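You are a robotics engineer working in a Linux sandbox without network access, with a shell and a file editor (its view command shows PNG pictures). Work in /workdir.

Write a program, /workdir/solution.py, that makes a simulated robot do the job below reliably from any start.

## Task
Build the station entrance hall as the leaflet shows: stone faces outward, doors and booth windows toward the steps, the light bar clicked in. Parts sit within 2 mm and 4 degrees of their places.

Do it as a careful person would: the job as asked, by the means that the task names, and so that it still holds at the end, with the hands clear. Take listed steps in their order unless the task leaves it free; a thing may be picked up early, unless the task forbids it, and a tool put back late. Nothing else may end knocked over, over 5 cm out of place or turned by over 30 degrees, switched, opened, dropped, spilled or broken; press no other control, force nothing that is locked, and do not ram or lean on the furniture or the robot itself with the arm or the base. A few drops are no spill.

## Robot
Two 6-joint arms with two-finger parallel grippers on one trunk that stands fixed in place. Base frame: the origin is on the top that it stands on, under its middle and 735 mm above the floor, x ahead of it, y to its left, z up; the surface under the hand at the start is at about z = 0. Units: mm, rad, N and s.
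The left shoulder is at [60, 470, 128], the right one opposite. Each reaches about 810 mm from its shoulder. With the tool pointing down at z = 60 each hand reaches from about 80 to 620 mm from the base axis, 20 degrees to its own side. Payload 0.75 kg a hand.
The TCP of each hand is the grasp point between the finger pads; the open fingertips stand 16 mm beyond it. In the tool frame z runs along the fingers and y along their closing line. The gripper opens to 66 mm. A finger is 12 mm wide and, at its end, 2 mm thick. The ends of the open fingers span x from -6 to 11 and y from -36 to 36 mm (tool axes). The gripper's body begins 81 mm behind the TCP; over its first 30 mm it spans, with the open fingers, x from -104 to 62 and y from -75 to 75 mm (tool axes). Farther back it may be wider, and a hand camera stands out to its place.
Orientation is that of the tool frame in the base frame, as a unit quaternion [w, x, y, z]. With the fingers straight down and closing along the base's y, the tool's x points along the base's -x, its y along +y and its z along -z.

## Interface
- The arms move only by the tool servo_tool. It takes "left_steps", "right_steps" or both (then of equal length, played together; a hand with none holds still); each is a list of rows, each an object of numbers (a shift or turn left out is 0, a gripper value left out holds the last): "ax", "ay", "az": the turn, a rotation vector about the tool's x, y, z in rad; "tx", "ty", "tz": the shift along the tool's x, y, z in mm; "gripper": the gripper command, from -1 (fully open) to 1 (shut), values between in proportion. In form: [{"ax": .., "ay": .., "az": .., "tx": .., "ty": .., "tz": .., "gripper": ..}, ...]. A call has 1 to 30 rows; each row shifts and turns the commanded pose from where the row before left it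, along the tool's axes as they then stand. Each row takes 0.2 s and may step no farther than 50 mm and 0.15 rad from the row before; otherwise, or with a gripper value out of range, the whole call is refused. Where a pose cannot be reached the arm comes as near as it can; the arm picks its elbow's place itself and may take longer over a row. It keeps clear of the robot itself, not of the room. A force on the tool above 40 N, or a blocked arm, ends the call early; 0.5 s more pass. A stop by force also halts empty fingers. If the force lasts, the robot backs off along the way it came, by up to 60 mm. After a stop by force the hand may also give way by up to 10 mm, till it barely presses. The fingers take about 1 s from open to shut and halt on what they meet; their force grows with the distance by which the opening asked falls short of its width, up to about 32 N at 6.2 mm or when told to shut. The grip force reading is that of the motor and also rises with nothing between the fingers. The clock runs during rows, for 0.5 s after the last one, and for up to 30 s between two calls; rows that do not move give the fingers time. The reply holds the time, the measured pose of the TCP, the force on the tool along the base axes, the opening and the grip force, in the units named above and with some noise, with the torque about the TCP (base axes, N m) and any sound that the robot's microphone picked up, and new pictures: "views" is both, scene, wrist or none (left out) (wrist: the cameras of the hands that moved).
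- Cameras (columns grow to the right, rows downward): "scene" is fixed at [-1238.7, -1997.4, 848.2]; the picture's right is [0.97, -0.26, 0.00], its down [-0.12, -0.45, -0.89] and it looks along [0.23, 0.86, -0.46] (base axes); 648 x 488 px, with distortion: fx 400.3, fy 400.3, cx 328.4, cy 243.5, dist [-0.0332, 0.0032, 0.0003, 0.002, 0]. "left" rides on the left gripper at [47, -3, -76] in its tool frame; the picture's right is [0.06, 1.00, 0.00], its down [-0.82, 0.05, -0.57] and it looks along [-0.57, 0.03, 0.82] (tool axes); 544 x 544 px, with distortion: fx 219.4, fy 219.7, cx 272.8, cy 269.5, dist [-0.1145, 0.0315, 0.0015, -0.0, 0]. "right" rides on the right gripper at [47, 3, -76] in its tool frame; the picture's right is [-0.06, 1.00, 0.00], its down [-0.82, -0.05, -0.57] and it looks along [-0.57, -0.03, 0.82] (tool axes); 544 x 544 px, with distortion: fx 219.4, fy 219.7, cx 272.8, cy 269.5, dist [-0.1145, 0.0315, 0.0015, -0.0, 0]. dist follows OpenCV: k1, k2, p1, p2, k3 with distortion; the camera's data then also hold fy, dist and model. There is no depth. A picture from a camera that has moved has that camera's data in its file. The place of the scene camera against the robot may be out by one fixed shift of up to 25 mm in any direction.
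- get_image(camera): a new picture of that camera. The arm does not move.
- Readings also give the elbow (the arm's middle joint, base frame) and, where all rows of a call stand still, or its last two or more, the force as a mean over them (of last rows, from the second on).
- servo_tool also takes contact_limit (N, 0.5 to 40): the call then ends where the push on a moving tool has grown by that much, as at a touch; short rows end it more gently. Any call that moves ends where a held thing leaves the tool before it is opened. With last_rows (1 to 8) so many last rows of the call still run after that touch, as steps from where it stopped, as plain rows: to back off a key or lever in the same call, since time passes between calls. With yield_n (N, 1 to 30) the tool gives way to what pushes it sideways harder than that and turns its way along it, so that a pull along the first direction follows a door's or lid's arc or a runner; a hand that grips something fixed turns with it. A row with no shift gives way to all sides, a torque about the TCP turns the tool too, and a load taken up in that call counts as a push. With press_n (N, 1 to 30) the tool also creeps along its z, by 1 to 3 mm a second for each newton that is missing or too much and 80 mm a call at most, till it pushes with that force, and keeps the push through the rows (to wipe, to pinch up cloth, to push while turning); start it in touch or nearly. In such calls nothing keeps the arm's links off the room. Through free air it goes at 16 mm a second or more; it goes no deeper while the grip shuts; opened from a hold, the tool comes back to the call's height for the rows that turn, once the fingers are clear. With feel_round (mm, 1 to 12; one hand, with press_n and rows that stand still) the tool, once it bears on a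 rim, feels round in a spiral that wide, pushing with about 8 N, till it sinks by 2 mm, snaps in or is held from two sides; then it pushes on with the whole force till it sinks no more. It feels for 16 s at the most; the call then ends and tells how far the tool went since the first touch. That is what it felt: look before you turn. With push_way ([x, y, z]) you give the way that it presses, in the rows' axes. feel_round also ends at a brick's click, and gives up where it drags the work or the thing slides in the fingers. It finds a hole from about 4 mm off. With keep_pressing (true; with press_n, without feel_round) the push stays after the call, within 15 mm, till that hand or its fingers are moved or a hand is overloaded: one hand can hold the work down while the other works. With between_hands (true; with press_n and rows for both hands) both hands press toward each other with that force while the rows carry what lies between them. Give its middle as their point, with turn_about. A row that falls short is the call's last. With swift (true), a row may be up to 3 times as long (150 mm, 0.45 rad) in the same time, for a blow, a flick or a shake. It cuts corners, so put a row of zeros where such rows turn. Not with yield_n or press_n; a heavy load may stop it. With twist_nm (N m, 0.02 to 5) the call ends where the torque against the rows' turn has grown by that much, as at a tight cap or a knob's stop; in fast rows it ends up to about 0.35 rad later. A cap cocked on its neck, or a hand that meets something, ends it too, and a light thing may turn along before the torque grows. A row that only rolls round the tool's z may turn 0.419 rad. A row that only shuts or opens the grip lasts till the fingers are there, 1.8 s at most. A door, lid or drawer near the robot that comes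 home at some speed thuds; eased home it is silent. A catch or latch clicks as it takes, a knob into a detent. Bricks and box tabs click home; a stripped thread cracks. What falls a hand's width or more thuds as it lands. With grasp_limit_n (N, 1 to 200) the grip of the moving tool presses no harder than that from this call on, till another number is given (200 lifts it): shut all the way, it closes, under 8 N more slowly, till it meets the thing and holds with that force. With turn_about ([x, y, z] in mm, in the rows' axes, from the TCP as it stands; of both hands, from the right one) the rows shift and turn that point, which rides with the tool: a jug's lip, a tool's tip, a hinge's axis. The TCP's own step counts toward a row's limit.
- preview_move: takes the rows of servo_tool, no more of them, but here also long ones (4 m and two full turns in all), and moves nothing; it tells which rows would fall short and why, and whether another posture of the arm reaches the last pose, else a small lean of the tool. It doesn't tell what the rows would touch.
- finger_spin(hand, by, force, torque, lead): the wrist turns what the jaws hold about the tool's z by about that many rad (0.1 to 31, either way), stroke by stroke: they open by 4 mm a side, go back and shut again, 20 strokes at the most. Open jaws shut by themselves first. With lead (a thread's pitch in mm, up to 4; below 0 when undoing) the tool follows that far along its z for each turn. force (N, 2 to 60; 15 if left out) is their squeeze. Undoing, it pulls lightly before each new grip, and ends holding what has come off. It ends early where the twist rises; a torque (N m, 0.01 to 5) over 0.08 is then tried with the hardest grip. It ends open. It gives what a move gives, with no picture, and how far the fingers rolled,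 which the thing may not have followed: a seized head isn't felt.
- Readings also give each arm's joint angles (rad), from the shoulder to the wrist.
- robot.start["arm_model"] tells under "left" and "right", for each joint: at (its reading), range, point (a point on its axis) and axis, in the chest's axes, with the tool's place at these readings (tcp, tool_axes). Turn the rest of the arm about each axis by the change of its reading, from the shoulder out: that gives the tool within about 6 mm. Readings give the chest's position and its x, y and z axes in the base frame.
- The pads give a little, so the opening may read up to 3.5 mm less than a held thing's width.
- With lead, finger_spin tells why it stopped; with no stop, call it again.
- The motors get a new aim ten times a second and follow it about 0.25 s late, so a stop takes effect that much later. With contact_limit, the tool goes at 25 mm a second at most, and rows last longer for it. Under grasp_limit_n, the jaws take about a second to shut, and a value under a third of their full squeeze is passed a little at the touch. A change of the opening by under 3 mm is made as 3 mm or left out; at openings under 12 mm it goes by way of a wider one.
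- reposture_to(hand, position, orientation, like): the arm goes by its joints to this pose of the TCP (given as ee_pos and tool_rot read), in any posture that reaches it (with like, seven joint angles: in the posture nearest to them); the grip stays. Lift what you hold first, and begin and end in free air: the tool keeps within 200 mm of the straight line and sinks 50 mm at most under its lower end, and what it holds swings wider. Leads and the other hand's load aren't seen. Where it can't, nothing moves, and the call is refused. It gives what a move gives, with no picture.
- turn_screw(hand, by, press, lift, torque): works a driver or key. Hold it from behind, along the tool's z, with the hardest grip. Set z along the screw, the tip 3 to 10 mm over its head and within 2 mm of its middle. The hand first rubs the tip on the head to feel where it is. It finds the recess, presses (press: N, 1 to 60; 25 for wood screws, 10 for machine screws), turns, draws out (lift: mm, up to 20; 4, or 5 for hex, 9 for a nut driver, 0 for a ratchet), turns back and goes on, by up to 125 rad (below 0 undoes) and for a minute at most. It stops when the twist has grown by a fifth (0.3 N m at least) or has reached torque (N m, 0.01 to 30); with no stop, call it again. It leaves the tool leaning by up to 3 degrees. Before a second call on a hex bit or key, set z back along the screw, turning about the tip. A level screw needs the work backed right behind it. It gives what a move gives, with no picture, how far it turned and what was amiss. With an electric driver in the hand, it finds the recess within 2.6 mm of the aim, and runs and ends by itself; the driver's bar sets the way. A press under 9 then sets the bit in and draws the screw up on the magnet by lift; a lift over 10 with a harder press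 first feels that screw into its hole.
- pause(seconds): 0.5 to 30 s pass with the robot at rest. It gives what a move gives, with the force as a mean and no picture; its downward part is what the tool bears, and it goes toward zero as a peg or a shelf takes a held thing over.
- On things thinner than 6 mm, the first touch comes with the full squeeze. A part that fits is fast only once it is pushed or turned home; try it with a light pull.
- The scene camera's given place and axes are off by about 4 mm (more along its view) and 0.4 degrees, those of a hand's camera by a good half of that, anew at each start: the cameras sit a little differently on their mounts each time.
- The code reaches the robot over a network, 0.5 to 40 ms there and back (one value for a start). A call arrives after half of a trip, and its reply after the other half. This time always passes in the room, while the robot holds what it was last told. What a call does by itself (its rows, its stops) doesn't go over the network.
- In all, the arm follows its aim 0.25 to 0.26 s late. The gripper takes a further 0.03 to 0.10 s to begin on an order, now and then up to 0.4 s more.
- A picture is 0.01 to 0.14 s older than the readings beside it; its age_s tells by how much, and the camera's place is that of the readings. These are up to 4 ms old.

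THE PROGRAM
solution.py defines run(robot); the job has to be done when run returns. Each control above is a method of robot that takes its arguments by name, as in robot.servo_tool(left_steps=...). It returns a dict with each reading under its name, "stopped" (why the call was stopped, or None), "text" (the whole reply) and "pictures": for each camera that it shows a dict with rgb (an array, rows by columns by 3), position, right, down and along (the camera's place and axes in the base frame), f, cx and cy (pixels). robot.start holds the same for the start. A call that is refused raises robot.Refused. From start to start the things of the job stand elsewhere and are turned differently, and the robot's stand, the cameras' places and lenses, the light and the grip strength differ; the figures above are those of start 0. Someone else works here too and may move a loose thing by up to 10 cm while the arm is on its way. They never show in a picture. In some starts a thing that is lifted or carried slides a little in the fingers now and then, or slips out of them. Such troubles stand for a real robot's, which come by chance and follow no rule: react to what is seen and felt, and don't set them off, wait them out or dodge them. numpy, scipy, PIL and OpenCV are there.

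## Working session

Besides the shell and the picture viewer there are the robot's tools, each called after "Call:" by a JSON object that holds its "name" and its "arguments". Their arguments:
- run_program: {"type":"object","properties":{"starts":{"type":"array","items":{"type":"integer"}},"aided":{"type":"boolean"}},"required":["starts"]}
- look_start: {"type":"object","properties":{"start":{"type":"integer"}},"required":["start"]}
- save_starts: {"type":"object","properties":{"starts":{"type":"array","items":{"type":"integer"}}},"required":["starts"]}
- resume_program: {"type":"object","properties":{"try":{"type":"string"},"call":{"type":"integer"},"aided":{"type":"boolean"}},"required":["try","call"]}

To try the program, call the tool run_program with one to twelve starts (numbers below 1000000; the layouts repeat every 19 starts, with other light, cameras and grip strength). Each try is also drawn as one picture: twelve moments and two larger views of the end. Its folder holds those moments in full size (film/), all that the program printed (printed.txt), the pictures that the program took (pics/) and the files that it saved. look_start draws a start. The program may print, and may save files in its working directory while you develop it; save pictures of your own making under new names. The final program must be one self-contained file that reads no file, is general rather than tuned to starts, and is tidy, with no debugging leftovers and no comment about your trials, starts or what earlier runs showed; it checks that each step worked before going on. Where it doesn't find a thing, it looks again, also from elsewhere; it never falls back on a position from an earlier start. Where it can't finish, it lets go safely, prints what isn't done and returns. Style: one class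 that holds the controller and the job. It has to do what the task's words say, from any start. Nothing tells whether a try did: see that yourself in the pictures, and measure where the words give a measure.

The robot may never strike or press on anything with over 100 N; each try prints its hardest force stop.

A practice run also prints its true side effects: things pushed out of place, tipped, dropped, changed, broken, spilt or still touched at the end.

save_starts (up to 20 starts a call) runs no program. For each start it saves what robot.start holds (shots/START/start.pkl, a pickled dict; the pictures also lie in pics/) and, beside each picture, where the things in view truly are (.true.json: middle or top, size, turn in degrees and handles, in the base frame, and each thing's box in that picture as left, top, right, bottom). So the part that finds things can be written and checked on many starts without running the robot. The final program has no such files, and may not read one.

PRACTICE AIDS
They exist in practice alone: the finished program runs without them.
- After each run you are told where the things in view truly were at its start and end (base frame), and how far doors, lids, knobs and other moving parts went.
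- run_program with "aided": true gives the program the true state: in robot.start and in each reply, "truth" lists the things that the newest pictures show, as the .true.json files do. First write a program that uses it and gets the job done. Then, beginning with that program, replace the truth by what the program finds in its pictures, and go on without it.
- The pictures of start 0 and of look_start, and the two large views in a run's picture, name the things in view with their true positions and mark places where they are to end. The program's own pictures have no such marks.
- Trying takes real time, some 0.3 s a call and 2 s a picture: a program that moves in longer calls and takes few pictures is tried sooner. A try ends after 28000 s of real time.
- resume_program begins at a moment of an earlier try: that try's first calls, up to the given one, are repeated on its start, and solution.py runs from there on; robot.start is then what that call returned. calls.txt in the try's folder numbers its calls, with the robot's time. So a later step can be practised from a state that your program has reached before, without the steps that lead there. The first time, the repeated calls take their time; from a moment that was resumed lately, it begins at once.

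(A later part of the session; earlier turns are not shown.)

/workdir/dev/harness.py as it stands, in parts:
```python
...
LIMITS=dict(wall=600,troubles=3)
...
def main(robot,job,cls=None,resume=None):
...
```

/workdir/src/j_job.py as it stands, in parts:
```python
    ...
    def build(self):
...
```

```bash
cd /workdir && cat src/i_handle.py
```

```text
    # ---- choosing a grip

    def way_in(self, arm, T, grip):
        """The readings from above down to a grip on a part at T, or None."""
        G = T @ inverse(grip.hold)
        if not points_down(G):
            return None
        up = Z - G[2, 1] * G[:3, 1]
        path = [self.readings_for(arm, shifted(G, up * height)) for height in (0, 13, 26, HOVER)]
        return None if any(q is None for q in path) else path[::-1]

    def access(self, arm, thing, T, grip, later=None):
        """What it costs to have the hand at a grip on the thing at T; infinite where it can't be.

        With later, the parts are taken to stand as they do in that list.
        """
        path = self.way_in(arm, T, grip)
        if path is None:
            return np.inf
        limbs = [self.limbs(arm, q, grip.opening) for q in path]
        fingers, rest = (np.array([cloud(bodies[k]) for bodies in limbs]) for k in (slice(1, 3), slice(0, 4, 3)))
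        obstacles = self.obstacles(arm, thing, later)
        low = [b for b in obstacles if carry(b.T, b.shape.box)[:, 2].max() < PLATE_TOP + 3 and not hasattr(b, 'done')]
        if clearance(fingers[-1:], low)[0] < 0.8:
            return np.inf
        beside = clearance(fingers, [b for b in obstacles if all(b is not floor for floor in low)]).min()
        above = clearance(rest, obstacles).min() if beside > 2 else 0
        stretch, roll = max(0.7 - path[0][2], 0), abs(T[2, :3] @ grip.hold[1, :3])
        return 6 / beside + 20 / above + 4 * stretch + 3 * roll if above > 5 else np.inf

    def spare_places(self, thing, rest, later=None):
        """Poses with the rotation rest, turned about z, in which a thing would stand free on the floor."""
        form = thing.shape
        spots = np.mgrid[130:461:22.0, -560:101:22.0, 0:1].reshape(3, -1).T
        spots[:, 2] = self.floor(spots)
        obstacles = [b for b in self.scenery + self.things + (later or [])
                     if b is not thing and b.shape is not ROOM[0] and b.shape is not MAT_BOARD]
        poses = np.array([shifted(frame(spot, R), -R @ form.middle)
                          for R in (spin(Z * yaw) @ rest for yaw in np.arange(0, 360, 30) * DEG) for spot in spots])
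        poses = self.grounded(form, poses)
        outlines = (form.middle + (form.probes[::len(form.probes) // 60 + 1] - form.middle))
        clouds = outlines @ poses[:, :3, :3].transpose(0, 2, 1) + poses[:, None, :3, 3]
        floors = np.concatenate([self.floor(clouds + 8 * v) for v in (X, -X, Y, -Y)], 1)
        room = clearance(clouds, obstacles, 45.0) * (np.ptp(floors, axis=1) == 0)
        order = np.argsort(nearness(poses[:, :3, 3], (220, -230, 0)) / 8 - room + self.random.uniform(0, 12, len(room)))
        return poses[order[room[order] > 14]]

    def tipped(self, form, T, grip):
        """An upright pose, tipped a little if that lets the hand stand steeper; a squat part rights itself from it."""
        G = T @ inverse(grip.hold)
        pitch = np.arcsin(np.cross(Z, G[:3, 2]) @ G[:3, 1])
        if abs(pitch) < 30 * DEG or T[2, 2] < 0.9 or form.high[2] > 45:
            return T
        return self.grounded(form, spun(T[None], np.sign(pitch) * 12 * DEG * G[None, :3, 1], form))[0]

    def handy(self, thing, T, later=None):
        """Whether one of the hands has an easy grip on the thing at T."""
        return any(grip.cost + self.access(arm, thing, T, grip, later) < EASY
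                   for arm in self.arms for grip in grips_of(thing.shape) if grip.cost < EASY - 1)

    def plans(self, thing, goals, later=None):
        """Ways to bring a thing to one of the goals, or else nearer: arm, grip, pose, and whether it is a goal.

        With later, its turn is still to come, and it is only brought to where it can be had among these parts.
        """
        grips, ends, starts = grips_of(thing.shape), {}, {}

        def end(grip):
            if id(grip) not in ends:
                ends[id(grip)] = min(((self.access(self.right, thing, T, grip, later), T) for T in goals), key=lambda e: e[0])
            return ends[id(grip)]

        def start(arm, grip):
            if (arm.name, id(grip)) not in starts:
                starts[arm.name, id(grip)] = self.access(arm, thing, thing.T, grip)
            return starts[arm.name, id(grip)]

        def ranked(costed, lot):
            found = ((cost + grip.cost, grip) for cost, grip in costed if cost < np.inf)
            while batch := sorted(islice(found, lot), key=lambda pair: pair[0]):
                yield from (grip for _, grip in batch)

        fine = [grip for grip in grips if grip.cost < 4]
        for grip in ranked(((start(self.right, g) + end(g)[0], g) for g in fine
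                            if not later and start(self.right, g) < np.inf), 16):
            yield self.right, grip, end(grip)[1], True
            starts['right', id(grip)] = np.inf
        sides = [thing.T[:3, :3]] + rests_of(thing.shape) if thing.T[2, 2] < 0.9 else []
        if nearness(thing.T[:3, 3], self.deposits) < 15:
            sides = sides[::-1]
        for choosy, rest in product((True, False), [UPRIGHT] + sides):
            facing = [grip for grip in grips if points_down(frame(R=rest) @ inverse(grip.hold))]
            nexts = ([g for g in facing if g.cost < 4 and points_down(inverse(g.hold))] if rest[2, 2] < 0.5
                     else list(islice(ranked(((end(g)[0], g) for g in fine), 24), 8)))
            places = self.spare_places(thing, rest, later)
            for arm in self.arms:
                self.park(self.other(arm))
                placeless = 0
                for grip in ranked(((start(arm, g), g) for g in facing), 10):
                    pairs = ((T, self.tipped(thing.shape, T, grip)) for T in places)
                    for T, drop in islice((pair for pair in pairs if self.way_in(arm, pair[1], grip)), 120):
                        if self.access(arm, thing, drop, grip) < EASY and (
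                                not choosy or any(self.access(self.right, thing, T, g, later) < 2 for g in nexts)):
                            yield arm, grip, drop, False
                            starts[arm.name, id(grip)] = np.inf
                            break
                    else:
                        placeless += 1
                        if placeless == 10:
                            break

    # ---- handling

    def check_grip(self, arm):
        if arm.opening < 0.55 * arm.width:
            raise Trouble(f'the {arm.held.shape.name} has left the fingers')

    def bring(self, arm, T, step=10, **options):
        """Takes the held part straight to T."""
        self.glide(arm, T @ inverse(arm.hold), step, **options)
        self.check_grip(arm)

    def grasp(self, arm, thing, grip):
        """Shuts the fingers on a thing; False if the hand finds no way to it."""
        path = self.way_in(arm, thing.T, grip)
        self.park(self.other(arm))
        if abs(arm.opening - grip.opening) > 0.5:
            self.grip(arm, grip.opening)
        if not self.travel(arm, path[0], path[1:]):
            return False
        for height in (13, 0):
            view, level, was, share = self.snap(arm), thing.T[2, 2] > 0.9999, thing.T, thing.share
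            self.refine([view], thing, tightness((2, 2, 0.7), (0.05, 0.05, 2) if level else 2.5) * (1 if height else 4))
            if thing.share < (max(share - 0.1, 0.5) if np.linalg.norm(offset(thing.T, was)[:3]) > 4.5 else 0.22):
                raise Trouble(f'the {thing.shape.name} is no longer where it was')
            G = thing.T @ inverse(grip.hold)
            self.glide(arm, shifted(G, (Z - G[2, 1] * G[:3, 1]) * height), 10, rest=1)
        for bound in (1.3, 1.3, 1.6, 2, 2.5, 3, 3.5):
            if np.linalg.norm(offset(self.tool(arm), G)[:3]) < bound:
                break
            self.glide(arm, G, rest=1)
        else:
            raise Trouble(f'the hand does not come to rest at the {thing.shape.name}')
        hold = inverse(self.tool(arm)) @ thing.T
        self.grip(arm, 0, grasp_limit_n=SQUEEZES.get(thing.shape.name, 200))
        if not -6 < arm.opening - grip.width < 2.5 or arm.opening < 2:
            raise Trouble(f'the fingers did not get hold of the {thing.shape.name}')
        arm.held, arm.hold, arm.width, arm.grip = thing, squared(hold, grip), arm.opening, grip
        arm.seen, arm.origin = inverse(self.eye(arm)) @ arm.hold, thing.T
        return True

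    def slide(self, arm):
        """How far the held part is from where the pads should have it."""
        return np.linalg.norm(carry(arm.hold @ inverse(arm.grip.hold), PAD_MIDDLE) - PAD_MIDDLE)

    def sights(self, views, learn=True):
        """These views, set against the plate and the placed parts, whose poses are measured anew."""
        placed = [thing for thing in self.things if thing.done]
        for thing in placed:
            thing.prior, thing.info = thing.place, SOCKET_SLACK if thing.base is self.plate else STOREY_SLACK
        fit(views, [self.plate] + placed, self.scenery + self.things)
        for thing in placed:
            thing.info = None
            thing.doubted |= thing.shape.high[2] > 90 and thing.count > 20 and thing.share < 0.38
        for view in views:
            if learn and view.count > 50 and view.share > 0.55:
                self.learn(view)
            view.prior, view.info = view.T, np.linalg.inv(view.spread + 0.2 * MODEL_NOISE)
        return views

    def gauge(self, thing, views, close, wide):
        """Measures a thing: close to where it should be, or else within the wide spread; returns the views."""
        form, others = thing.shape, self.scenery + [other for other in self.things if other is not thing]

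        def attempt(T, info):
            trial = body(form, T, info, views=[Record(**vars(view)) for view in views])
            trial.lines = fit(trial.views, [trial], others)
            return trial

        def vary(parents, scale):
            return jittered(parents, np.linalg.inv(wide) * (0.4 * scale) ** 2, self.random)

        for view in views:
            digest(view, others)
        tries, T = [attempt(thing.T, close), attempt(thing.T, wide)], thing.T
        for _ in range(4 if len(views) > 1 else 0):
            last, T = T, evolve(vary(np.tile(T, (800, 1, 1)), 3.5),
                                lambda poses, thin: evidence(views, form, poses, thin)[0], vary, 8)
            tries.append(attempt(T, close))
            if np.linalg.norm(offset(T, last)[:3]) < 8 or tries[0].share > 0.7:
                break
        gains, areas = evidence(views, form, np.array([trial.T for trial in tries]))
        self.trials = tries, gains / (areas.mean() + 1)
        merits = [trial.share + (0.06 if len(views) > 1 else 0.2) * (trial is tries[0]) for trial in tries] + 0.12 * gains / (areas.mean() + 1)
        best = tries[merits.argmax()]
        thing.T, thing.share = best.T, best.share
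        return best.views

    def play(self, arm, info):
        """The covariance of the held part's pose, from the tightness of its pinch in the tool's axes."""
        T = self.tool(arm)
        pads = lever(carry(T, PAD_MIDDLE), arm.held.T) @ np.kron(np.eye(2), T[:3, :3])
        return pads @ np.linalg.inv(info) @ pads.T

    def gauge_held(self, arm, arms, touching=False):
        """Measures how a part lies between the pads, where it can slide and pivot; False if it doesn't show."""
        thing, views = arm.held, self.sights([self.snap(each) for each in arms], not touching)
        thing.T = views[0].T @ inverse(self.eye(arm)) @ squared(self.eye(arm) @ arm.seen, arm.grip)
        camera = lever(views[0].T[:3, 3], thing.T)
        camera = camera @ np.linalg.inv(views[0].info) @ camera.T
        views = self.gauge(thing, views, *(np.linalg.inv(self.play(arm, info) + camera) for info in (FIRM, SLID)))
        if thing.share > 0.3:
            arm.hold, arm.seen = inverse(self.tool(arm)) @ thing.T, inverse(views[0].T) @ thing.T
        thing.T = self.tool(arm) @ arm.hold
        return thing.share > 0.3

    def watch(self, T):
        """Brings the left camera to where it tells most about the part in the right hand, once that is at T."""
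        thing, spots = self.right.held, []
        others = self.scenery + [other for other in self.things if other is not thing]

        def insight(arm, q):
            line = outline(self.blank(arm, q), body(thing.shape, T), others)
            J = leverage(line, line.thing)
            return J.T * line.span @ J

        known = np.linalg.inv(self.play(self.right, SLID)) + insight(self.right, self.right.q)
        weights = np.r_[1, 1, 0.3, 0, 0, thing.shape.high[0] ** 2]
        for q, _ in self.viewpoints(self.left, carry(T, thing.shape.middle * (1, 1, 0.5)),
                                    (230, 280, 340, 420), None, (35, 50, 65)):
            if self.room(self.left, [q])[0] > 28:
                spots.append((np.diag(np.linalg.inv(known + insight(self.left, q))) @ weights, q))
        for _, q in sorted(spots, key=lambda spot: spot[0])[:6]:
            if self.travel(self.left, q):
                return self.arms
        return [self.right]

    def carry_to(self, arm, T):
        q = self.readings_for(arm, T @ inverse(arm.hold))
        if q is None or not (self.travel(arm, q) or self.go_home(arm) and self.travel(arm, q)):
            raise Trouble(f'there is no clear way for the {arm.held.shape.name}')
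        self.check_grip(arm)

    def release(self, arm):
        """Eases the arm, opens the fingers and draws them off upward."""
        self.send(arm, [arm.q + FRICTION_MIDDLE])
        self.grip(arm, arm.grip.opening)
        arm.held = None
        self.glide(arm, shifted(self.tool(arm), Z * 30), 8)

    def set_down(self, arm, T):
        self.carry_to(arm, shifted(T, Z * 28))
        self.gauge_held(arm, [arm])
        self.bring(arm, shifted(T, Z * 5), rest=1)
        self.bring(arm, shifted(T, -Z * 2), 3, rest=1, touching=True)
        arm.held.T = self.grounded(arm.held.shape, arm.held.T[None])[0]
        self.deposits.append(arm.held.T[:3, 3])
        self.release(arm)

    def peck(self, arm, goal, depth, lead, shy):
        """Feels lightly for the seat with the held part; True once its foot is well past the rim.

        The aim leads the goal sideways by lead, which is adjusted to the miss. Coming up, the part draws back by shy.
        """
        for push in (1.5, 3.2, 4.6):
            self.bring(arm, shifted(goal, Z * (depth - push) + lead), rest=1, touching=True)
            miss = offset(arm.held.T, goal)[:3]
            if miss[2] < depth - 2.3:
                return True
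            if arm.force[2] > 5.5 or (np.abs(miss[:2]).max() > 1.3 and miss[2] > depth - 0.7):
                break
        lead[:2] = np.clip(lead - 0.25 * miss, -1.5, 1.5)[:2]
        self.bring(arm, shifted(goal, Z * (depth + 3) + lead + shy))
        return False

    def press(self, arm, forces):
        """Bears straight down with these forces in turn, till a snap is heard, and eases off; True after a snap."""
        start, (T, points, axes) = self.tool(arm), chain(arm.name, arm.q)
        J = jacobian(points, axes, T[:3, 3])
        give = -J[2] / STIFFNESS
        aim, heard = arm.q + FRICTION_MIDDLE + FRICTION_BAND * np.clip(give / 0.0003, -1, 1), []
        for force in forces:
            stopped = self.send(arm, [aim + give * force], rest=2)
            heard.append('snap' in self.reply['text'] or 'click' in self.reply['text'])
            if stopped or any(heard[:-1]):
                break
            aim = aim - 0.6 * np.linalg.solve(J, offset(self.tool(arm), start) * (1, 1, 0, 1, 1, 1))
        self.send(arm, [arm.q + FRICTION_MIDDLE + 0.5 * give], rest=1)
        return any(heard)

    def seat(self, step, base, place):
        """Sets the part in the right hand into its place on the base, shy of a close neighbour, and lets it go."""
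        arm, thing = self.right, self.right.held
        thing.base, thing.place, clicked = base, place, step.form is not BAR

        def goal(height=0):
            return shifted(base.T @ inverse(base.place) @ place, Z * height)

        def home(aside, above):
            miss = misfit(step.form, thing.T, goal())
            return clicked and thing.share > 0.3 and miss[0] < aside and miss[1] < above and miss[2] < 4

        def check():
            if not self.gauge_held(arm, arms) or self.slide(arm) > MOST_SLIDE:
                raise Trouble(f'the {step.form.name} does not sit well in the fingers')

        entries = [shifted(goal(step.depth + 22), base.T[:3, 1] * aside) for aside in (0, -9, 9)]
        shafts = [np.vstack([carry(T, thing.shape.probes) + Z * up for up in (-16, 30, 75)]) for T in entries]
        entry = entries[clearance(np.array(shafts), self.obstacles(arm), 5.0).argmax()]
        self.carry_to(arm, entry)
        arms = self.watch(goal(step.depth + 4))
        check()
        self.bring(arm, shifted(entry, -Z * 16))
        lead, shy = 0.6 * inward(arm.name, goal()), offset(entry, entries[0])[:3] / 8
        for aside in PECKS:
            self.bring(arm, shifted(goal(step.depth + 4), shy), rest=1)
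            check()
            aside = aside + shy * max(-aside @ shy, 0) / 2.5
            if any(self.peck(arm, shifted(goal(), aside), step.depth, lead, shy) for _ in range(2)):
                self.bring(arm, goal(), 3, touching=True)
                clicked |= self.press(arm, [4] if clicked else range(4, 34, 4))
                self.gauge_held(arm, arms, True)
                if home(3, 3):
                    break
                self.bring(arm, shifted(thing.T, Z * max(step.depth + 3 - offset(thing.T, goal())[2], 3)))
        else:
            raise Trouble(f'the {step.form.name} does not go into its place')
        if base is not self.plate and step.form is not DOME or step.form is FRAME:
            self.centre(arm, arms)
        self.release(arm)
        thing.T = goal()
        views = self.gauge(thing, self.sights([self.snap(each) for each in arms]), tightness(0.7, 0.7), tightness(3, 4))
        if step.form is BOOTH and marks(views, thing)[0] < -0.5:
            thing.T, thing.front = thing.T @ HALF_TURN, 3
        if not home(2.5, 2.2):
            raise Trouble(f'the {step.form.name} has not stayed in its place')
        thing.done, thing.doubted = step, False

    def verify(self, thing):
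        """Looks again at a wall or column that has stopped showing in its place; if it was knocked, it counts as loose."""
        step, thing.done, thing.doubted, thing.T = thing.done, False, False, thing.place
        self.gauge(thing, self.sights(self.close_views(thing)), SOCKET_SLACK, tightness(2, (12, 12, 2)))
        aside, above, tilt = misfit(thing.shape, thing.T, thing.place)
        if thing.share < 0.35 or aside > 3 or above > 3 or tilt > 4:
            raise Trouble(f'the {step.form.name} has been knocked')
        thing.done = step

    def centre(self, arm, arms):
        """The upper storeys sway on the walls and columns: leads them back over the plate by the held part."""
        thing = arm.held
        for _ in range(4):
            if misfit(thing.shape, thing.T, thing.place)[0] < 0.8:
                break
            self.bring(arm, shifted(thing.place, Z * offset(thing.T, thing.place)[2]), rest=1)
            self.gauge_held(arm, arms, True)
```

```bash
cd /workdir && cat src/j_job.py; cat tmp/sum.py; cat tmp/end.py; cat tmp/calls.py
```

```text
    # ---- the job

    def pending(self):
        return [step for step in STEPS if all(thing.done is not step for thing in self.things)]

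    def step_for(self, form):
        return next(step for step in self.pending() if step.form is form)

    def scene_at(self, form):
        """The other parts as they will stand when the turn of this shape has come."""
        index = [step is self.step_for(form) for step in STEPS].index(True)
        return ([body(step.form, self.plate.T @ site_of(step), done=step) for step in STEPS[:index]]
                + [thing for thing in self.things if any(thing.shape is step.form for step in STEPS[index + 1:])])

    def back_off(self, arm):
        """Draws the hand up out of a tight spot, as straight as the arm can."""
        T = self.tool(arm)
        cramped = nearness(T[:3, 3], SHOULDER[arm.name]) < 230
        for up, back in ((25, -8 * cramped), (25, 12), (25, -15), (12, 25)):
            goal = shifted(T, Z * up + inward(arm.name, T) * back)
            if self.straight(arm, T, goal, 8) is not None:
                self.glide(arm, goal, 8)
                break

    def recover(self):
        """After a trouble: puts down what is still held, and takes both hands out of the way."""
        for arm in self.arms:
            if arm.held is not None and arm.held.done:
                self.release(arm)
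            if arm.held is not None and arm.opening < 0.55 * arm.width:
                arm.held.T, arm.held = self.grounded(arm.held.shape, arm.held.T[None])[0], None
            if arm.held is None and arm.opening < 40:
                self.grip(arm, arm.opening + 2 * FINGER_GAP + 3)
            if self.room(arm, [arm.q])[0] < 10:
                self.back_off(arm)
        for arm in self.arms:
            if arm.held is not None:
                self.park(self.other(arm))
                places = (T for rest in [UPRIGHT] + rests_of(arm.held.shape) for T in self.spare_places(arm.held, rest)
                          if self.access(arm, arm.held, T, arm.grip) < EASY
                          and self.readings_for(arm, shifted(T, Z * 28) @ inverse(arm.hold)) is not None)
                self.set_down(arm, next(places, arm.origin) if self.go_home(arm) else arm.origin)
        self.park(self.left)

    def fetch(self, thing, early=False):
        """Takes up a part and returns its place; or sets it down on a spare one, as always if early, and returns None."""
        form = thing.shape
        self.park(self.left)
        goals = turns_of(form, self.plate.T @ site_of(self.step_for(form)))
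        for arm, grip, T, final in islice(self.plans(thing, goals, self.scene_at(form) if early else None), 200):
            if self.grasp(arm, thing, grip):
                self.bring(arm, shifted(self.tool(arm) @ arm.hold, Z * HOVER))
                if not final:
                    self.set_down(arm, T)
                return T if final else None
        if not early:
            self.reserve /= 2
            self.unblock(thing)
        raise Trouble(f'no grip was found for the {form.name}')

    def unblock(self, thing):
        """Sets aside the loose part that is most in the way of a grip on the thing."""
        near = []
        for other in self.things:
            distance = nearness(carry(thing.T, thing.shape.middle), cloud([other]))
            if other is not thing and not other.done and distance < 110:
                frees = self.handy(thing, thing.T, [third for third in self.things if third is not other])
                near.append((distance - 110 * frees, other))
        for _, other in sorted(near, key=lambda pair: pair[0])[:1]:
            found = other if other.racked else self.inspect(other)
            if found is not None:
                found.racked = False
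                self.fetch(found, early=True)

    def make_way(self, form):
        """Brings out a part of the upper storeys if the walls would shut it in."""
        if any(thing.shape is form and not self.handy(thing, thing.T, self.scene_at(form)) and self.handy(thing, thing.T)
               for thing in self.things):
            self.fetch(self.loose(form), early=True)

    def install(self):
        """Sets in the part for the first open step; False if it has only been brought nearer."""
        for thing in self.things:
            if thing.done and thing.doubted and any(step.form is FRAME for step in self.pending()):
                self.verify(thing)
        step = self.pending()[0]
        base = next(thing for thing in [self.plate] + self.things if thing.shape is step.base)
        place = self.fetch(self.loose(step.form))
        if place is not None:
            self.seat(step, base, place)
        self.reserve = RESERVE
        return place is not None

    def straighten(self, bound):
        """Checks that the upper storeys stand over the plate; if not, leads them back by the roof and returns False."""
        views = [self.look(arm, self.plate.T[:3, 3] + Z * 80, (300, 340, 390), bearing * DEG, (40, 55))
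                 for arm, bearing in ((self.left, -65), (self.right, 20))]
        self.sights([view for view in views if view is not None], False)
        storeys = [next(thing for thing in self.things if thing.shape is form) for form in (FRAME, ROOF, TURRET, DOME)]
        if max(np.linalg.norm(offset(thing.T, thing.place)[:2]) for thing in storeys) < bound:
            return True
        arm, roof = self.right, storeys[1]
        grips = [(grip.cost + self.access(arm, roof, roof.T, grip), grip) for grip in grips_of(ROOF) if grip.cost < 1]
        for cost, grip in sorted(grips, key=lambda pair: pair[0]):
            if cost < np.inf and self.grasp(arm, roof, grip):
                arms = self.watch(roof.T)
                self.gauge_held(arm, arms, True)
                self.centre(arm, arms)
                self.release(arm)
                break
        return False

    def persist(self, tries, task, *args):
        """Repeats a task while it runs into trouble or returns False, clearing up before each try."""
        for _ in range(tries):
            try:
                self.recover()
                if task(*args) is not False:
                    return True
            except (Trouble, ValueError, self.robot.Refused) as trouble:
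                print(f'Setback: {trouble}.')
        return False

    def build(self):
        if self.persist(3, self.set_up):
            for step in STEPS * 2:
                if site_of(step)[2, 3] > 0:
                    self.persist(1, self.make_way, step.form)
            for _ in STEPS * 2:
                if not self.pending() or not self.persist(12, self.install):
                    break
            if not self.pending() and not any(self.persist(2, self.straighten, bound) for bound in (1.4, 1.9)):
                print('Not done: the upper storeys stand off the middle of the plate.')
        self.persist(3, self.park, self.right)
        for step in self.pending():
            print(f'Not done: the {step.form.name} is not in its place.')


def run(robot):
    Builder(robot).build()
"""sum.py RUN: one line per step"""
import sys,re,glob
for f in sorted(glob.glob('runs/%s*/log.txt'%sys.argv[1])):
    T=open(f).read(); parts=re.split(r'(?m)^(?=#\d+ \S+ \S+ === step)',T); print('==',f.split('/')[1],re.findall(r'(?m)^.*(?:END.*|set up.*)$',T))
    out=[]
    for p in parts:
        m=re.match(r'#(\d+) \S+ \S+ === step (\d+) (.*)',p)
        if not m: continue
        pecks=len(re.findall(r'bring to [0-9.]+ ->.*\n(?=.*bring to (?:1\.[58]|2\.8|3\.[14]|8\.1|[7-9]\.\d|14\.3) )',p)); g=re.findall(r'gauge n \d+ .*?\*([0-9.]+)/\S+?\(([0-9.]+)\)',p)
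        out.append('%s:%s#%s t%d g%d s%.2f m%.0f'%(m[2],m[3].split()[0][:4],m[1],p.count('taken'),len(g),min([float(a) for a,_ in g]+[1]),max([float(b) for _,b in g]+[0]))+' BAD'*('BAD' in p)
          +''.join('\n      !'+x[:130] for x in re.findall(r'(?m)(?:Trying again: |Setback: |Not done: |STOP/NOTE|REFUSED|^\w*(?:Error|Interrupt|Trouble))(.*)',p)))
    print(' | '.join(out))
import pickle,glob,sys,numpy as np
for f in sorted(glob.glob('runs/%s*/calls.pkl'%sys.argv[1])):
    L=pickle.load(open(f,'rb')); last={}
    for n,k,kw,r in L:
        for t in r.get('truth') or []: last[t['name']]=t
    print(f.split('/')[1],' '.join('%s%s/%d'%(k.split()[-1][:5],[int(x) for x in t['centre']],t['tilt']) for k,t in last.items() if any(w in k for w in ('podium','plate','frame','roof','turret','dome'))))
"""calls.py RUN a b names..."""
import pickle,glob,sys,numpy as np
L=pickle.load(open(glob.glob('runs/%s/calls.pkl'%sys.argv[1])[0],'rb')); a,b=int(sys.argv[2]),int(sys.argv[3])
for n,k,kw,r in L:
    if a<=n<=b:
        h='left' if any('left' in str(x) for x in kw.items()) else 'right'
        s='%d %s %s'%(n,k[:5],' '.join('%s=%s'%(x[:5],y) for x,y in kw.items()))
        if h+'_ee_pos' in r: s+=' p%s w%.1f F%s'%(np.round(r[h+'_ee_pos'],1).tolist(),r[h+'_grip_width'],np.round(r[h+'_contact_force']).astype(int).tolist())
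        for t in r.get('truth') or []:
            if any(w in t['name'] for w in sys.argv[4:]): s+=' |%s %s y%s t%s'%(t['name'][-6:],[float(x) for x in t['centre']],t['yaw'],t['tilt'])
        print(s)
```

```bash
cd /workdir && cp solution.py tmp/solution_035.py
cat > solution.py <<'EOF'
import sys
sys.path.insert(0,'/workdir/dev')
from harness import *
def job(b):
    LIMITS.update(wall=3600,troubles=12,total=9,cpu=900,bound=0.4)
    b.build()
def run(robot):
    main(robot,job)
EOF
python -c "
import solution
print('ok')"
```

```text
ok
```

Call:
{"name": "run_program", "arguments": {"starts": [59,65,66,67,71,58,1052,61,62,64], "aided": true}}

```text
start 59: the program ran to its end; ended at 1421 s after 949 calls; force stops 0; side effects: none; picture: runs/041_start59/film.png
truly, at the start (base frame, mm): window wall middle [405.0, 35.0, 59.0], turned -90.0 degrees; door wall middle [350.0, 35.0, 59.0], turned -90.0 degrees; short side wall middle [295.0, 85.0, 59.0], turned -90.0 degrees; double bench middle [183.0, -33.0, 15.0], turned -16.0 degrees; short side wall middle [295.0, -15.0, 59.0], turned -90.0 degrees; double bench middle [140.0, -228.0, 9.0], turned 59.0 degrees; ticket booth middle [55.0, -101.0, 18.0], turned -177.0 degrees; column middle [235.0, 135.0, 62.0], turned -90.0 degrees; column middle [235.0, 95.0, 62.0], turned -90.0 degrees; column middle [235.0, 55.0, 62.0], turned -90.0 degrees; column middle [235.0, 15.0, 62.0], turned -90.0 degrees; column middle [235.0, -25.0, 62.0], turned -90.0 degrees; column middle [235.0, -65.0, 62.0], turned -90.0 degrees; ceiling frame middle [268.0, -415.0, 20.0], turned 77.0 degrees; gabled roof middle [430.0, -450.0, 31.0], turned -90.0 degrees; clock turret middle [467.0, 52.0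, 31.0], turned -75.0 degrees
truly, at the end (base frame, mm): window wall middle [402.0, -200.0, 66.0], turned 90.0 degrees; door wall middle [337.0, -201.0, 66.0], turned -90.0 degrees; short side wall middle [370.0, -281.0, 66.0], turned 0.0 degrees; short side wall middle [370.0, -120.0, 66.0], turned 180.0 degrees; column middle [303.0, -120.0, 69.0], turned 90.0 degrees; column middle [303.0, -152.0, 69.0], turned 90.0 degrees; column middle [303.0, -184.0, 69.0], turned 90.0 degrees; column middle [303.0, -216.0, 69.0], turned 90.0 degrees; column middle [303.0, -249.0, 69.0], turned 90.0 degrees; column middle [303.0, -280.0, 69.0], turned 180.0 degrees; ceiling frame middle [352.0, -201.0, 127.0], turned -90.0 degrees; gabled roof middle [352.0, -200.0, 155.0], turned 90.0 degrees; clock turret middle [352.0, -201.0, 193.0], turned -90.0 degrees; dome middle [352.0, -201.0, 223.0], turned 118.0 degrees; stepped podium middle [343.0, -200.0, 15.0], turned -90.0 degrees; green project board middle [450.0, -200.0, 8.0], turned -90.0 degrees

start 65: the program ran to its end; ended at 1597 s after 1078 calls; force stops 0; side effects: none; picture: runs/041_start65/film.png
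truly, at the start (base frame, mm): window wall middle [405.0, 35.0, 59.0], turned -90.0 degrees; door wall middle [350.0, 35.0, 59.0], turned -90.0 degrees; short side wall middle [295.0, 85.0, 59.0], turned -90.0 degrees; double bench middle [164.0, -172.0, 7.0], turned 115.0 degrees; short side wall middle [295.0, -15.0, 59.0], turned -90.0 degrees; ticket booth middle [107.0, -132.0, 18.0], turned 67.0 degrees; column middle [235.0, 135.0, 62.0], turned -90.0 degrees; column middle [235.0, 95.0, 62.0], turned -90.0 degrees; column middle [235.0, 55.0, 62.0], turned -90.0 degrees; column middle [235.0, 15.0, 62.0], turned -90.0 degrees; column middle [235.0, -25.0, 62.0], turned -90.0 degrees; column middle [235.0, -65.0, 62.0], turned -90.0 degrees; ceiling frame middle [275.0, -435.0, 20.0], turned -90.0 degrees; gabled roof middle [430.0, -450.0, 31.0], turned -90.0 degrees; clock turret middle [165.0, 16.0, 13.0], turned 11.0 degrees; dome middle [463.0, -334.0, 24.0], turned -80.0 degrees
truly, at the end (base frame, mm): window wall middle [402.0, -200.0, 66.0], turned 90.0 degrees; door wall middle [337.0, -200.0, 66.0], turned -90.0 degrees; short side wall middle [370.0, -280.0, 66.0], turned 1.0 degrees; short side wall middle [369.0, -120.0, 66.0], turned 180.0 degrees; column middle [303.0, -120.0, 69.0], turned 90.0 degrees; column middle [303.0, -152.0, 69.0], turned 90.0 degrees; column middle [303.0, -184.0, 69.0], turned 90.0 degrees; column middle [303.0, -216.0, 69.0], turned 90.0 degrees; column middle [304.0, -248.0, 69.0], turned 90.0 degrees; column middle [303.0, -280.0, 69.0], turned 180.0 degrees; ceiling frame middle [352.0, -200.0, 127.0], turned -90.0 degrees; gabled roof middle [352.0, -200.0, 155.0], turned -90.0 degrees; clock turret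 middle [353.0, -200.0, 193.0], turned -180.0 degrees; dome middle [353.0, -200.0, 223.0], turned -57.0 degrees; stepped podium middle [343.0, -200.0, 15.0], turned -90.0 degrees; green project board middle [450.0, -200.0, 8.0], turned -90.0 degrees

start 66: the program ran to its end; ended at 2268 s after 1149 calls; force stops 0; side effects: none; picture: runs/041_start66/film.png
truly, at the start (base frame, mm): window wall middle [405.0, 35.0, 59.0], turned -90.0 degrees; door wall middle [350.0, 35.0, 59.0], turned -90.0 degrees; short side wall middle [295.0, 85.0, 59.0], turned -90.0 degrees; double bench middle [196.0, 52.0, 18.0], turned 21.0 degrees; short side wall middle [295.0, -15.0, 59.0], turned -90.0 degrees; ticket booth middle [159.0, -10.0, 16.0], turned -165.0 degrees; column middle [235.0, 135.0, 62.0], turned -90.0 degrees; column middle [235.0, 95.0, 62.0], turned -90.0 degrees; column middle [235.0, 55.0, 62.0], turned -90.0 degrees; column middle [235.0, 15.0, 62.0], turned -90.0 degrees; column middle [235.0, -25.0, 62.0], turned -90.0 degrees; column middle [235.0, -65.0, 62.0], turned -90.0 degrees; ceiling frame middle [275.0, -435.0, 20.0], turned -90.0 degrees; gabled roof middle [457.0, -493.0, 31.0], turned 2.0 degrees; clock turret middle [467.0, -29.0, 31.0], turned -60.0 degrees; light bar middle [184.0, -148.0, 12.0], turned 13.0 degrees
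truly, at the end (base frame, mm): window wall middle [405.0, 35.0, 59.0], turned -90.0 degrees; door wall middle [350.0, 35.0, 59.0], turned -90.0 degrees; short side wall middle [295.0, 85.0, 59.0], turned -90.0 degrees; double bench middle [196.0, 52.0, 18.0], turned 21.0 degrees; short side wall middle [295.0, -15.0, 59.0], turned -90.0 degrees; double bench middle [370.0, -244.0, 25.0], turned -90.0 degrees; ticket booth middle [159.0, -10.0, 16.0], turned -165.0 degrees; column middle [235.0, 135.0, 62.0], turned -90.0 degrees; column middle [235.0, 95.0, 62.0], turned -90.0 degrees; column middle [235.0, 55.0, 62.0], turned -90.0 degrees; column middle [235.0, 15.0, 62.0], turned -90.0 degrees; column middle [235.0, -25.0, 62.0], turned -90.0 degrees; column middle [235.0, -65.0, 62.0], turned -90.0 degrees; ceiling frame middle [275.0, -435.0, 20.0], turned -90.0 degrees; gabled roof middle [457.0, -493.0, 31.0], turned 2.0 degrees; clock turret middle [467.0, -29.0, 31.0], turned -60.0 degrees
KeyboardInterrupt: too many setbacks

start 67: the program ran to its end; ended at 1433 s after 981 calls; force stops 0; side effects: none; picture: runs/041_start67/film.png
truly, at the start (base frame, mm): window wall middle [405.0, 35.0, 59.0], turned -90.0 degrees; door wall middle [350.0, 35.0, 59.0], turned -90.0 degrees; short side wall middle [295.0, 85.0, 59.0], turned -90.0 degrees; short side wall middle [295.0, -15.0, 59.0], turned -90.0 degrees; ticket booth middle [117.0, 28.0, 18.0], turned -178.0 degrees; column middle [235.0, 135.0, 62.0], turned -90.0 degrees; column middle [235.0, 95.0, 62.0], turned -90.0 degrees; column middle [235.0, 55.0, 62.0], turned -90.0 degrees; column middle [235.0, 15.0, 62.0], turned -90.0 degrees; column middle [235.0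, -25.0, 62.0], turned -90.0 degrees; column middle [235.0, -65.0, 62.0], turned -90.0 degrees; ceiling frame middle [275.0, -435.0, 20.0], turned -90.0 degrees; gabled roof middle [430.0, -450.0, 31.0], turned -90.0 degrees; clock turret middle [474.0, -186.0, 31.0], turned -12.0 degrees; dome middle [477.0, -255.0, 24.0], turned 31.0 degrees; light bar middle [128.0, -170.0, 4.0], turned 83.0 degrees
truly, at the end (base frame, mm): window wall middle [403.0, -199.0, 66.0], turned 90.0 degrees; door wall middle [338.0, -200.0, 66.0], turned -90.0 degrees; short side wall middle [371.0, -279.0, 66.0], turned 0.0 degrees; short side wall middle [370.0, -119.0, 66.0], turned -180.0 degrees; column middle [304.0, -120.0, 69.0], turned 90.0 degrees; column middle [304.0, -152.0, 69.0], turned 90.0 degrees; column middle [304.0, -184.0, 69.0], turned -90.0 degrees; column middle [304.0, -216.0, 69.0], turned -90.0 degrees; column middle [304.0, -248.0, 69.0], turned 90.0 degrees; column middle [304.0, -280.0, 69.0], turned 180.0 degrees; ceiling frame middle [352.0, -200.0, 127.0], turned -90.0 degrees; gabled roof middle [352.0, -200.0, 155.0], turned 90.0 degrees; clock turret middle [352.0, -200.0, 193.0], turned 90.0 degrees; dome middle [352.0, -200.0, 223.0], turned -39.0 degrees; stepped podium middle [343.0, -200.0, 15.0], turned -90.0 degrees; green project board middle [450.0, -200.0, 8.0], turned -90.0 degrees

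start 71: the program ran to its end; ended at 1529 s after 1008 calls; force stops 0; side effects: none; picture: runs/041_start71/film.png
truly, at the start (base frame, mm): window wall middle [405.0, -65.0, 59.0], turned -90.0 degrees; door wall middle [350.0, -65.0, 59.0], turned -90.0 degrees; short side wall middle [295.0, -15.0, 59.0], turned -90.0 degrees; short side wall middle [295.0, -115.0, 59.0], turned -90.0 degrees; double bench middle [385.0, -430.0, 18.0], turned -19.0 degrees; ticket booth middle [162.0, -306.0, 18.0], turned -130.0 degrees; column middle [235.0, 35.0, 62.0], turned -90.0 degrees; column middle [235.0, -5.0, 62.0], turned -90.0 degrees; column middle [235.0, -45.0, 62.0], turned -90.0 degrees; column middle [235.0, -85.0, 62.0], turned -90.0 degrees; column middle [235.0, -125.0, 62.0], turned -90.0 degrees; column middle [235.0, -165.0, 62.0], turned -90.0 degrees; ceiling frame middle [275.0, -535.0, 20.0], turned -90.0 degrees; gabled roof middle [428.0, -578.0, 31.0], turned 94.0 degrees; dome middle [450.0, -404.0, 24.0], turned 128.0 degrees; light bar middle [458.0, -300.0, 13.0], turned -90.0 degrees
truly, at the end (base frame, mm): window wall middle [401.0, -300.0, 66.0], turned 90.0 degrees; door wall middle [337.0, -300.0, 66.0], turned -90.0 degrees; short side wall middle [369.0, -380.0, 66.0], turned 0.0 degrees; short side wall middle [369.0, -220.0, 66.0], turned -180.0 degrees; column middle [303.0, -220.0, 69.0], turned 0.0 degrees; column middle [303.0, -252.0, 69.0], turned 90.0 degrees; column middle [303.0, -284.0, 69.0], turned -90.0 degrees; column middle [303.0, -316.0, 69.0], turned 90.0 degrees; column middle [303.0, -348.0, 69.0], turned 90.0 degrees; column middle [303.0, -380.0, 69.0], turned 180.0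 degrees; ceiling frame middle [352.0, -300.0, 127.0], turned -90.0 degrees; gabled roof middle [352.0, -300.0, 155.0], turned -90.0 degrees; clock turret middle [352.0, -300.0, 193.0], turned -90.0 degrees; dome middle [352.0, -300.0, 223.0], turned 19.0 degrees; stepped podium middle [342.0, -300.0, 15.0], turned -90.0 degrees; green project board middle [450.0, -300.0, 8.0], turned -90.0 degrees

start 58: the program ran to its end; ended at 1555 s after 1074 calls; force stops 0; side effects: none; picture: runs/041_start58/film.png
truly, at the start (base frame, mm): window wall middle [405.0, 35.0, 59.0], turned -90.0 degrees; door wall middle [350.0, 35.0, 59.0], turned -90.0 degrees; short side wall middle [295.0, 85.0, 59.0], turned -90.0 degrees; short side wall middle [295.0, -15.0, 59.0], turned -90.0 degrees; double bench middle [221.0, -244.0, 18.0], turned -32.0 degrees; ticket booth middle [132.0, -203.0, 18.0], turned 57.0 degrees; column middle [235.0, 135.0, 62.0], turned -90.0 degrees; column middle [235.0, 95.0, 62.0], turned -90.0 degrees; column middle [235.0, 55.0, 62.0], turned -90.0 degrees; column middle [235.0, 15.0, 62.0], turned -90.0 degrees; column middle [235.0, -25.0, 62.0], turned -90.0 degrees; column middle [235.0, -65.0, 62.0], turned -90.0 degrees; ceiling frame middle [283.0, -474.0, 20.0], turned 93.0 degrees; gabled roof middle [474.0, -539.0, 31.0], turned -40.0 degrees; clock turret middle [312.0, -70.0, 31.0], turned -68.0 degrees; dome middle [470.0, -408.0, 24.0], turned -102.0 degrees
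truly, at the end (base frame, mm): window wall middle [402.0, -200.0, 66.0], turned 90.0 degrees; door wall middle [337.0, -200.0, 66.0], turned -90.0 degrees; short side wall middle [370.0, -280.0, 66.0], turned 0.0 degrees; short side wall middle [369.0, -120.0, 66.0], turned 180.0 degrees; column middle [303.0, -121.0, 69.0], turned 90.0 degrees; column middle [303.0, -153.0, 69.0], turned 90.0 degrees; column middle [303.0, -185.0, 69.0], turned -90.0 degrees; column middle [303.0, -217.0, 69.0], turned 90.0 degrees; column middle [303.0, -249.0, 69.0], turned -90.0 degrees; column middle [303.0, -281.0, 69.0], turned -180.0 degrees; ceiling frame middle [352.0, -201.0, 127.0], turned -90.0 degrees; gabled roof middle [352.0, -201.0, 155.0], turned 90.0 degrees; clock turret middle [352.0, -200.0, 193.0], turned -90.0 degrees; dome middle [352.0, -200.0, 223.0], turned 22.0 degrees; stepped podium middle [342.0, -200.0, 15.0], turned -90.0 degrees; green project board middle [450.0, -200.0, 8.0], turned -90.0 degrees

start 1052: the program ran to its end; ended at 1483 s after 969 calls; force stops 0; side effects: none; picture: runs/041_start1052/film.png
truly, at the start (base frame, mm): window wall middle [405.0, 35.0, 59.0], turned -90.0 degrees; door wall middle [350.0, 35.0, 59.0], turned -90.0 degrees; short side wall middle [295.0, 85.0, 59.0], turned -90.0 degrees; double bench middle [194.0, 69.0, 18.0], turned 83.0 degrees; short side wall middle [295.0, -15.0, 59.0], turned -90.0 degrees; ticket booth middle [194.0, -198.0, 27.0], turned -55.0 degrees; column middle [235.0, 135.0, 62.0], turned -90.0 degrees; column middle [235.0, 95.0, 62.0], turned -90.0 degrees; column middle [235.0, 55.0, 62.0], turned -90.0 degrees; column middle [235.0, 15.0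, 62.0], turned -90.0 degrees; column middle [235.0, -25.0, 62.0], turned -90.0 degrees; column middle [235.0, -65.0, 62.0], turned -90.0 degrees; ceiling frame middle [270.0, -517.0, 20.0], turned -88.0 degrees; gabled roof middle [430.0, -450.0, 31.0], turned -90.0 degrees; clock turret middle [475.0, -82.0, 31.0], turned -90.0 degrees; light bar middle [458.0, -200.0, 13.0], turned -90.0 degrees
truly, at the end (base frame, mm): window wall middle [402.0, -200.0, 66.0], turned 90.0 degrees; door wall middle [338.0, -201.0, 66.0], turned -90.0 degrees; short side wall middle [370.0, -280.0, 66.0], turned 0.0 degrees; short side wall middle [370.0, -120.0, 66.0], turned 180.0 degrees; column middle [303.0, -120.0, 69.0], turned 90.0 degrees; column middle [303.0, -153.0, 69.0], turned -90.0 degrees; column middle [303.0, -184.0, 69.0], turned 90.0 degrees; column middle [303.0, -217.0, 69.0], turned 90.0 degrees; column middle [303.0, -249.0, 69.0], turned 90.0 degrees; column middle [303.0, -281.0, 69.0], turned -180.0 degrees; ceiling frame middle [352.0, -201.0, 127.0], turned -90.0 degrees; gabled roof middle [351.0, -201.0, 155.0], turned -90.0 degrees; clock turret middle [351.0, -201.0, 193.0], turned 90.0 degrees; dome middle [351.0, -201.0, 223.0], turned 71.0 degrees; stepped podium middle [343.0, -200.0, 15.0], turned -90.0 degrees; green project board middle [450.0, -200.0, 8.0], turned -90.0 degrees

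start 61: the program ran to its end; ended at 1376 s after 909 calls; force stops 0; side effects: none; picture: runs/041_start61/film.png
truly, at the start (base frame, mm): window wall middle [405.0, 35.0, 59.0], turned -90.0 degrees; door wall middle [350.0, 35.0, 59.0], turned -90.0 degrees; short side wall middle [295.0, 85.0, 59.0], turned -90.0 degrees; double bench middle [203.0, -104.0, 18.0], turned -15.0 degrees; short side wall middle [295.0, -15.0, 59.0], turned -90.0 degrees; ticket booth middle [194.0, 2.0, 27.0], turned 107.0 degrees; column middle [235.0, 135.0, 62.0], turned -90.0 degrees; column middle [235.0, 95.0, 62.0], turned -90.0 degrees; column middle [235.0, 55.0, 62.0], turned -90.0 degrees; column middle [235.0, 15.0, 62.0], turned -90.0 degrees; column middle [235.0, -25.0, 62.0], turned -90.0 degrees; column middle [235.0, -65.0, 62.0], turned -90.0 degrees; ceiling frame middle [259.0, -412.0, 20.0], turned 104.0 degrees; gabled roof middle [430.0, -450.0, 31.0], turned -90.0 degrees; clock turret middle [475.0, -82.0, 31.0], turned -90.0 degrees; dome middle [473.0, -303.0, 24.0], turned 14.0 degrees
truly, at the end (base frame, mm): window wall middle [401.0, -199.0, 66.0], turned 90.0 degrees; door wall middle [338.0, -199.0, 66.0], turned -90.0 degrees; short side wall middle [370.0, -280.0, 66.0], turned 0.0 degrees; short side wall middle [369.0, -119.0, 66.0], turned 180.0 degrees; column middle [303.0, -120.0, 69.0], turned 90.0 degrees; column middle [303.0, -152.0, 69.0], turned 90.0 degrees; column middle [303.0, -184.0, 69.0], turned -90.0 degrees; column middle [303.0, -215.0, 69.0], turned 90.0 degrees; column middle [303.0, -247.0, 69.0], turned -90.0 degrees; column middle [303.0, -280.0, 69.0], turned 180.0 degrees;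 ceiling frame middle [352.0, -200.0, 127.0], turned -90.0 degrees; gabled roof middle [352.0, -200.0, 155.0], turned -90.0 degrees; clock turret middle [352.0, -201.0, 193.0], turned -90.0 degrees; dome middle [352.0, -201.0, 223.0], turned -124.0 degrees; stepped podium middle [342.0, -200.0, 15.0], turned -90.0 degrees; green project board middle [450.0, -200.0, 8.0], turned -90.0 degrees

start 62: the program ran to its end; ended at 1365 s after 927 calls; force stops 0; side effects: none; picture: runs/041_start62/film.png
truly, at the start (base frame, mm): window wall middle [405.0, 35.0, 59.0], turned -90.0 degrees; door wall middle [350.0, 35.0, 59.0], turned -90.0 degrees; short side wall middle [295.0, 85.0, 59.0], turned -90.0 degrees; double bench middle [234.0, -189.0, 18.0], turned -17.0 degrees; short side wall middle [295.0, -15.0, 59.0], turned -90.0 degrees; ticket booth middle [135.0, -196.0, 18.0], turned 55.0 degrees; column middle [235.0, 135.0, 62.0], turned -90.0 degrees; column middle [235.0, 95.0, 62.0], turned -90.0 degrees; column middle [235.0, 55.0, 62.0], turned -90.0 degrees; column middle [235.0, 15.0, 62.0], turned -90.0 degrees; column middle [235.0, -25.0, 62.0], turned -90.0 degrees; column middle [235.0, -65.0, 62.0], turned -90.0 degrees; ceiling frame middle [275.0, -435.0, 20.0], turned -90.0 degrees; gabled roof middle [430.0, -450.0, 31.0], turned -90.0 degrees; clock turret middle [460.0, -40.0, 31.0], turned -108.0 degrees; dome middle [177.0, -377.0, 19.0], turned 14.0 degrees
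truly, at the end (base frame, mm): window wall middle [402.0, -199.0, 66.0], turned 90.0 degrees; door wall middle [338.0, -199.0, 66.0], turned -90.0 degrees; short side wall middle [371.0, -279.0, 66.0], turned 0.0 degrees; short side wall middle [370.0, -119.0, 66.0], turned -179.0 degrees; column middle [304.0, -120.0, 69.0], turned 90.0 degrees; column middle [304.0, -152.0, 69.0], turned 90.0 degrees; column middle [304.0, -184.0, 69.0], turned 90.0 degrees; column middle [304.0, -216.0, 69.0], turned 90.0 degrees; column middle [304.0, -248.0, 69.0], turned 90.0 degrees; column middle [304.0, -280.0, 69.0], turned -180.0 degrees; ceiling frame middle [352.0, -200.0, 127.0], turned -90.0 degrees; gabled roof middle [352.0, -200.0, 155.0], turned -90.0 degrees; clock turret middle [353.0, -200.0, 193.0], turned 0.0 degrees; dome middle [353.0, -200.0, 223.0], turned 164.0 degrees; stepped podium middle [343.0, -199.0, 15.0], turned -90.0 degrees; green project board middle [450.0, -200.0, 8.0], turned -90.0 degrees

start 64: the program ran to its end; ended at 1446 s after 956 calls; force stops 0; side effects: none; picture: runs/041_start64/film.png
truly, at the start (base frame, mm): window wall middle [405.0, 35.0, 59.0], turned -90.0 degrees; door wall middle [350.0, 35.0, 59.0], turned -90.0 degrees; short side wall middle [295.0, 85.0, 59.0], turned -90.0 degrees; double bench middle [194.0, 69.0, 18.0], turned 83.0 degrees; short side wall middle [295.0, -15.0, 59.0], turned -90.0 degrees; double bench middle [110.0, -233.0, 9.0], turned 25.0 degrees; ticket booth middle [194.0, -198.0, 27.0], turned -55.0 degrees; column middle [235.0, 135.0, 62.0], turned -90.0 degrees; column middle [235.0, 95.0, 62.0], turned -90.0 degrees; column middle [235.0, 55.0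, 62.0], turned -90.0 degrees; column middle [235.0, 15.0, 62.0], turned -90.0 degrees; column middle [235.0, -25.0, 62.0], turned -90.0 degrees; column middle [235.0, -65.0, 62.0], turned -90.0 degrees; ceiling frame middle [270.0, -517.0, 20.0], turned -88.0 degrees; gabled roof middle [430.0, -450.0, 31.0], turned -90.0 degrees; clock turret middle [475.0, -82.0, 31.0], turned -90.0 degrees
truly, at the end (base frame, mm): window wall middle [402.0, -200.0, 66.0], turned 90.0 degrees; door wall middle [338.0, -200.0, 66.0], turned -90.0 degrees; short side wall middle [370.0, -280.0, 66.0], turned 0.0 degrees; short side wall middle [369.0, -120.0, 66.0], turned -180.0 degrees; column middle [303.0, -120.0, 69.0], turned 90.0 degrees; column middle [303.0, -152.0, 69.0], turned 90.0 degrees; column middle [303.0, -185.0, 69.0], turned 90.0 degrees; column middle [303.0, -217.0, 69.0], turned 90.0 degrees; column middle [304.0, -249.0, 69.0], turned 90.0 degrees; column middle [304.0, -281.0, 69.0], turned -180.0 degrees; ceiling frame middle [352.0, -200.0, 127.0], turned -90.0 degrees; gabled roof middle [351.0, -200.0, 155.0], turned 90.0 degrees; clock turret middle [351.0, -200.0, 193.0], turned 90.0 degrees; dome middle [351.0, -200.0, 223.0], turned 11.0 degrees; stepped podium middle [343.0, -200.0, 15.0], turned -90.0 degrees; green project board middle [450.0, -200.0, 8.0], turned -90.0 degrees
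```

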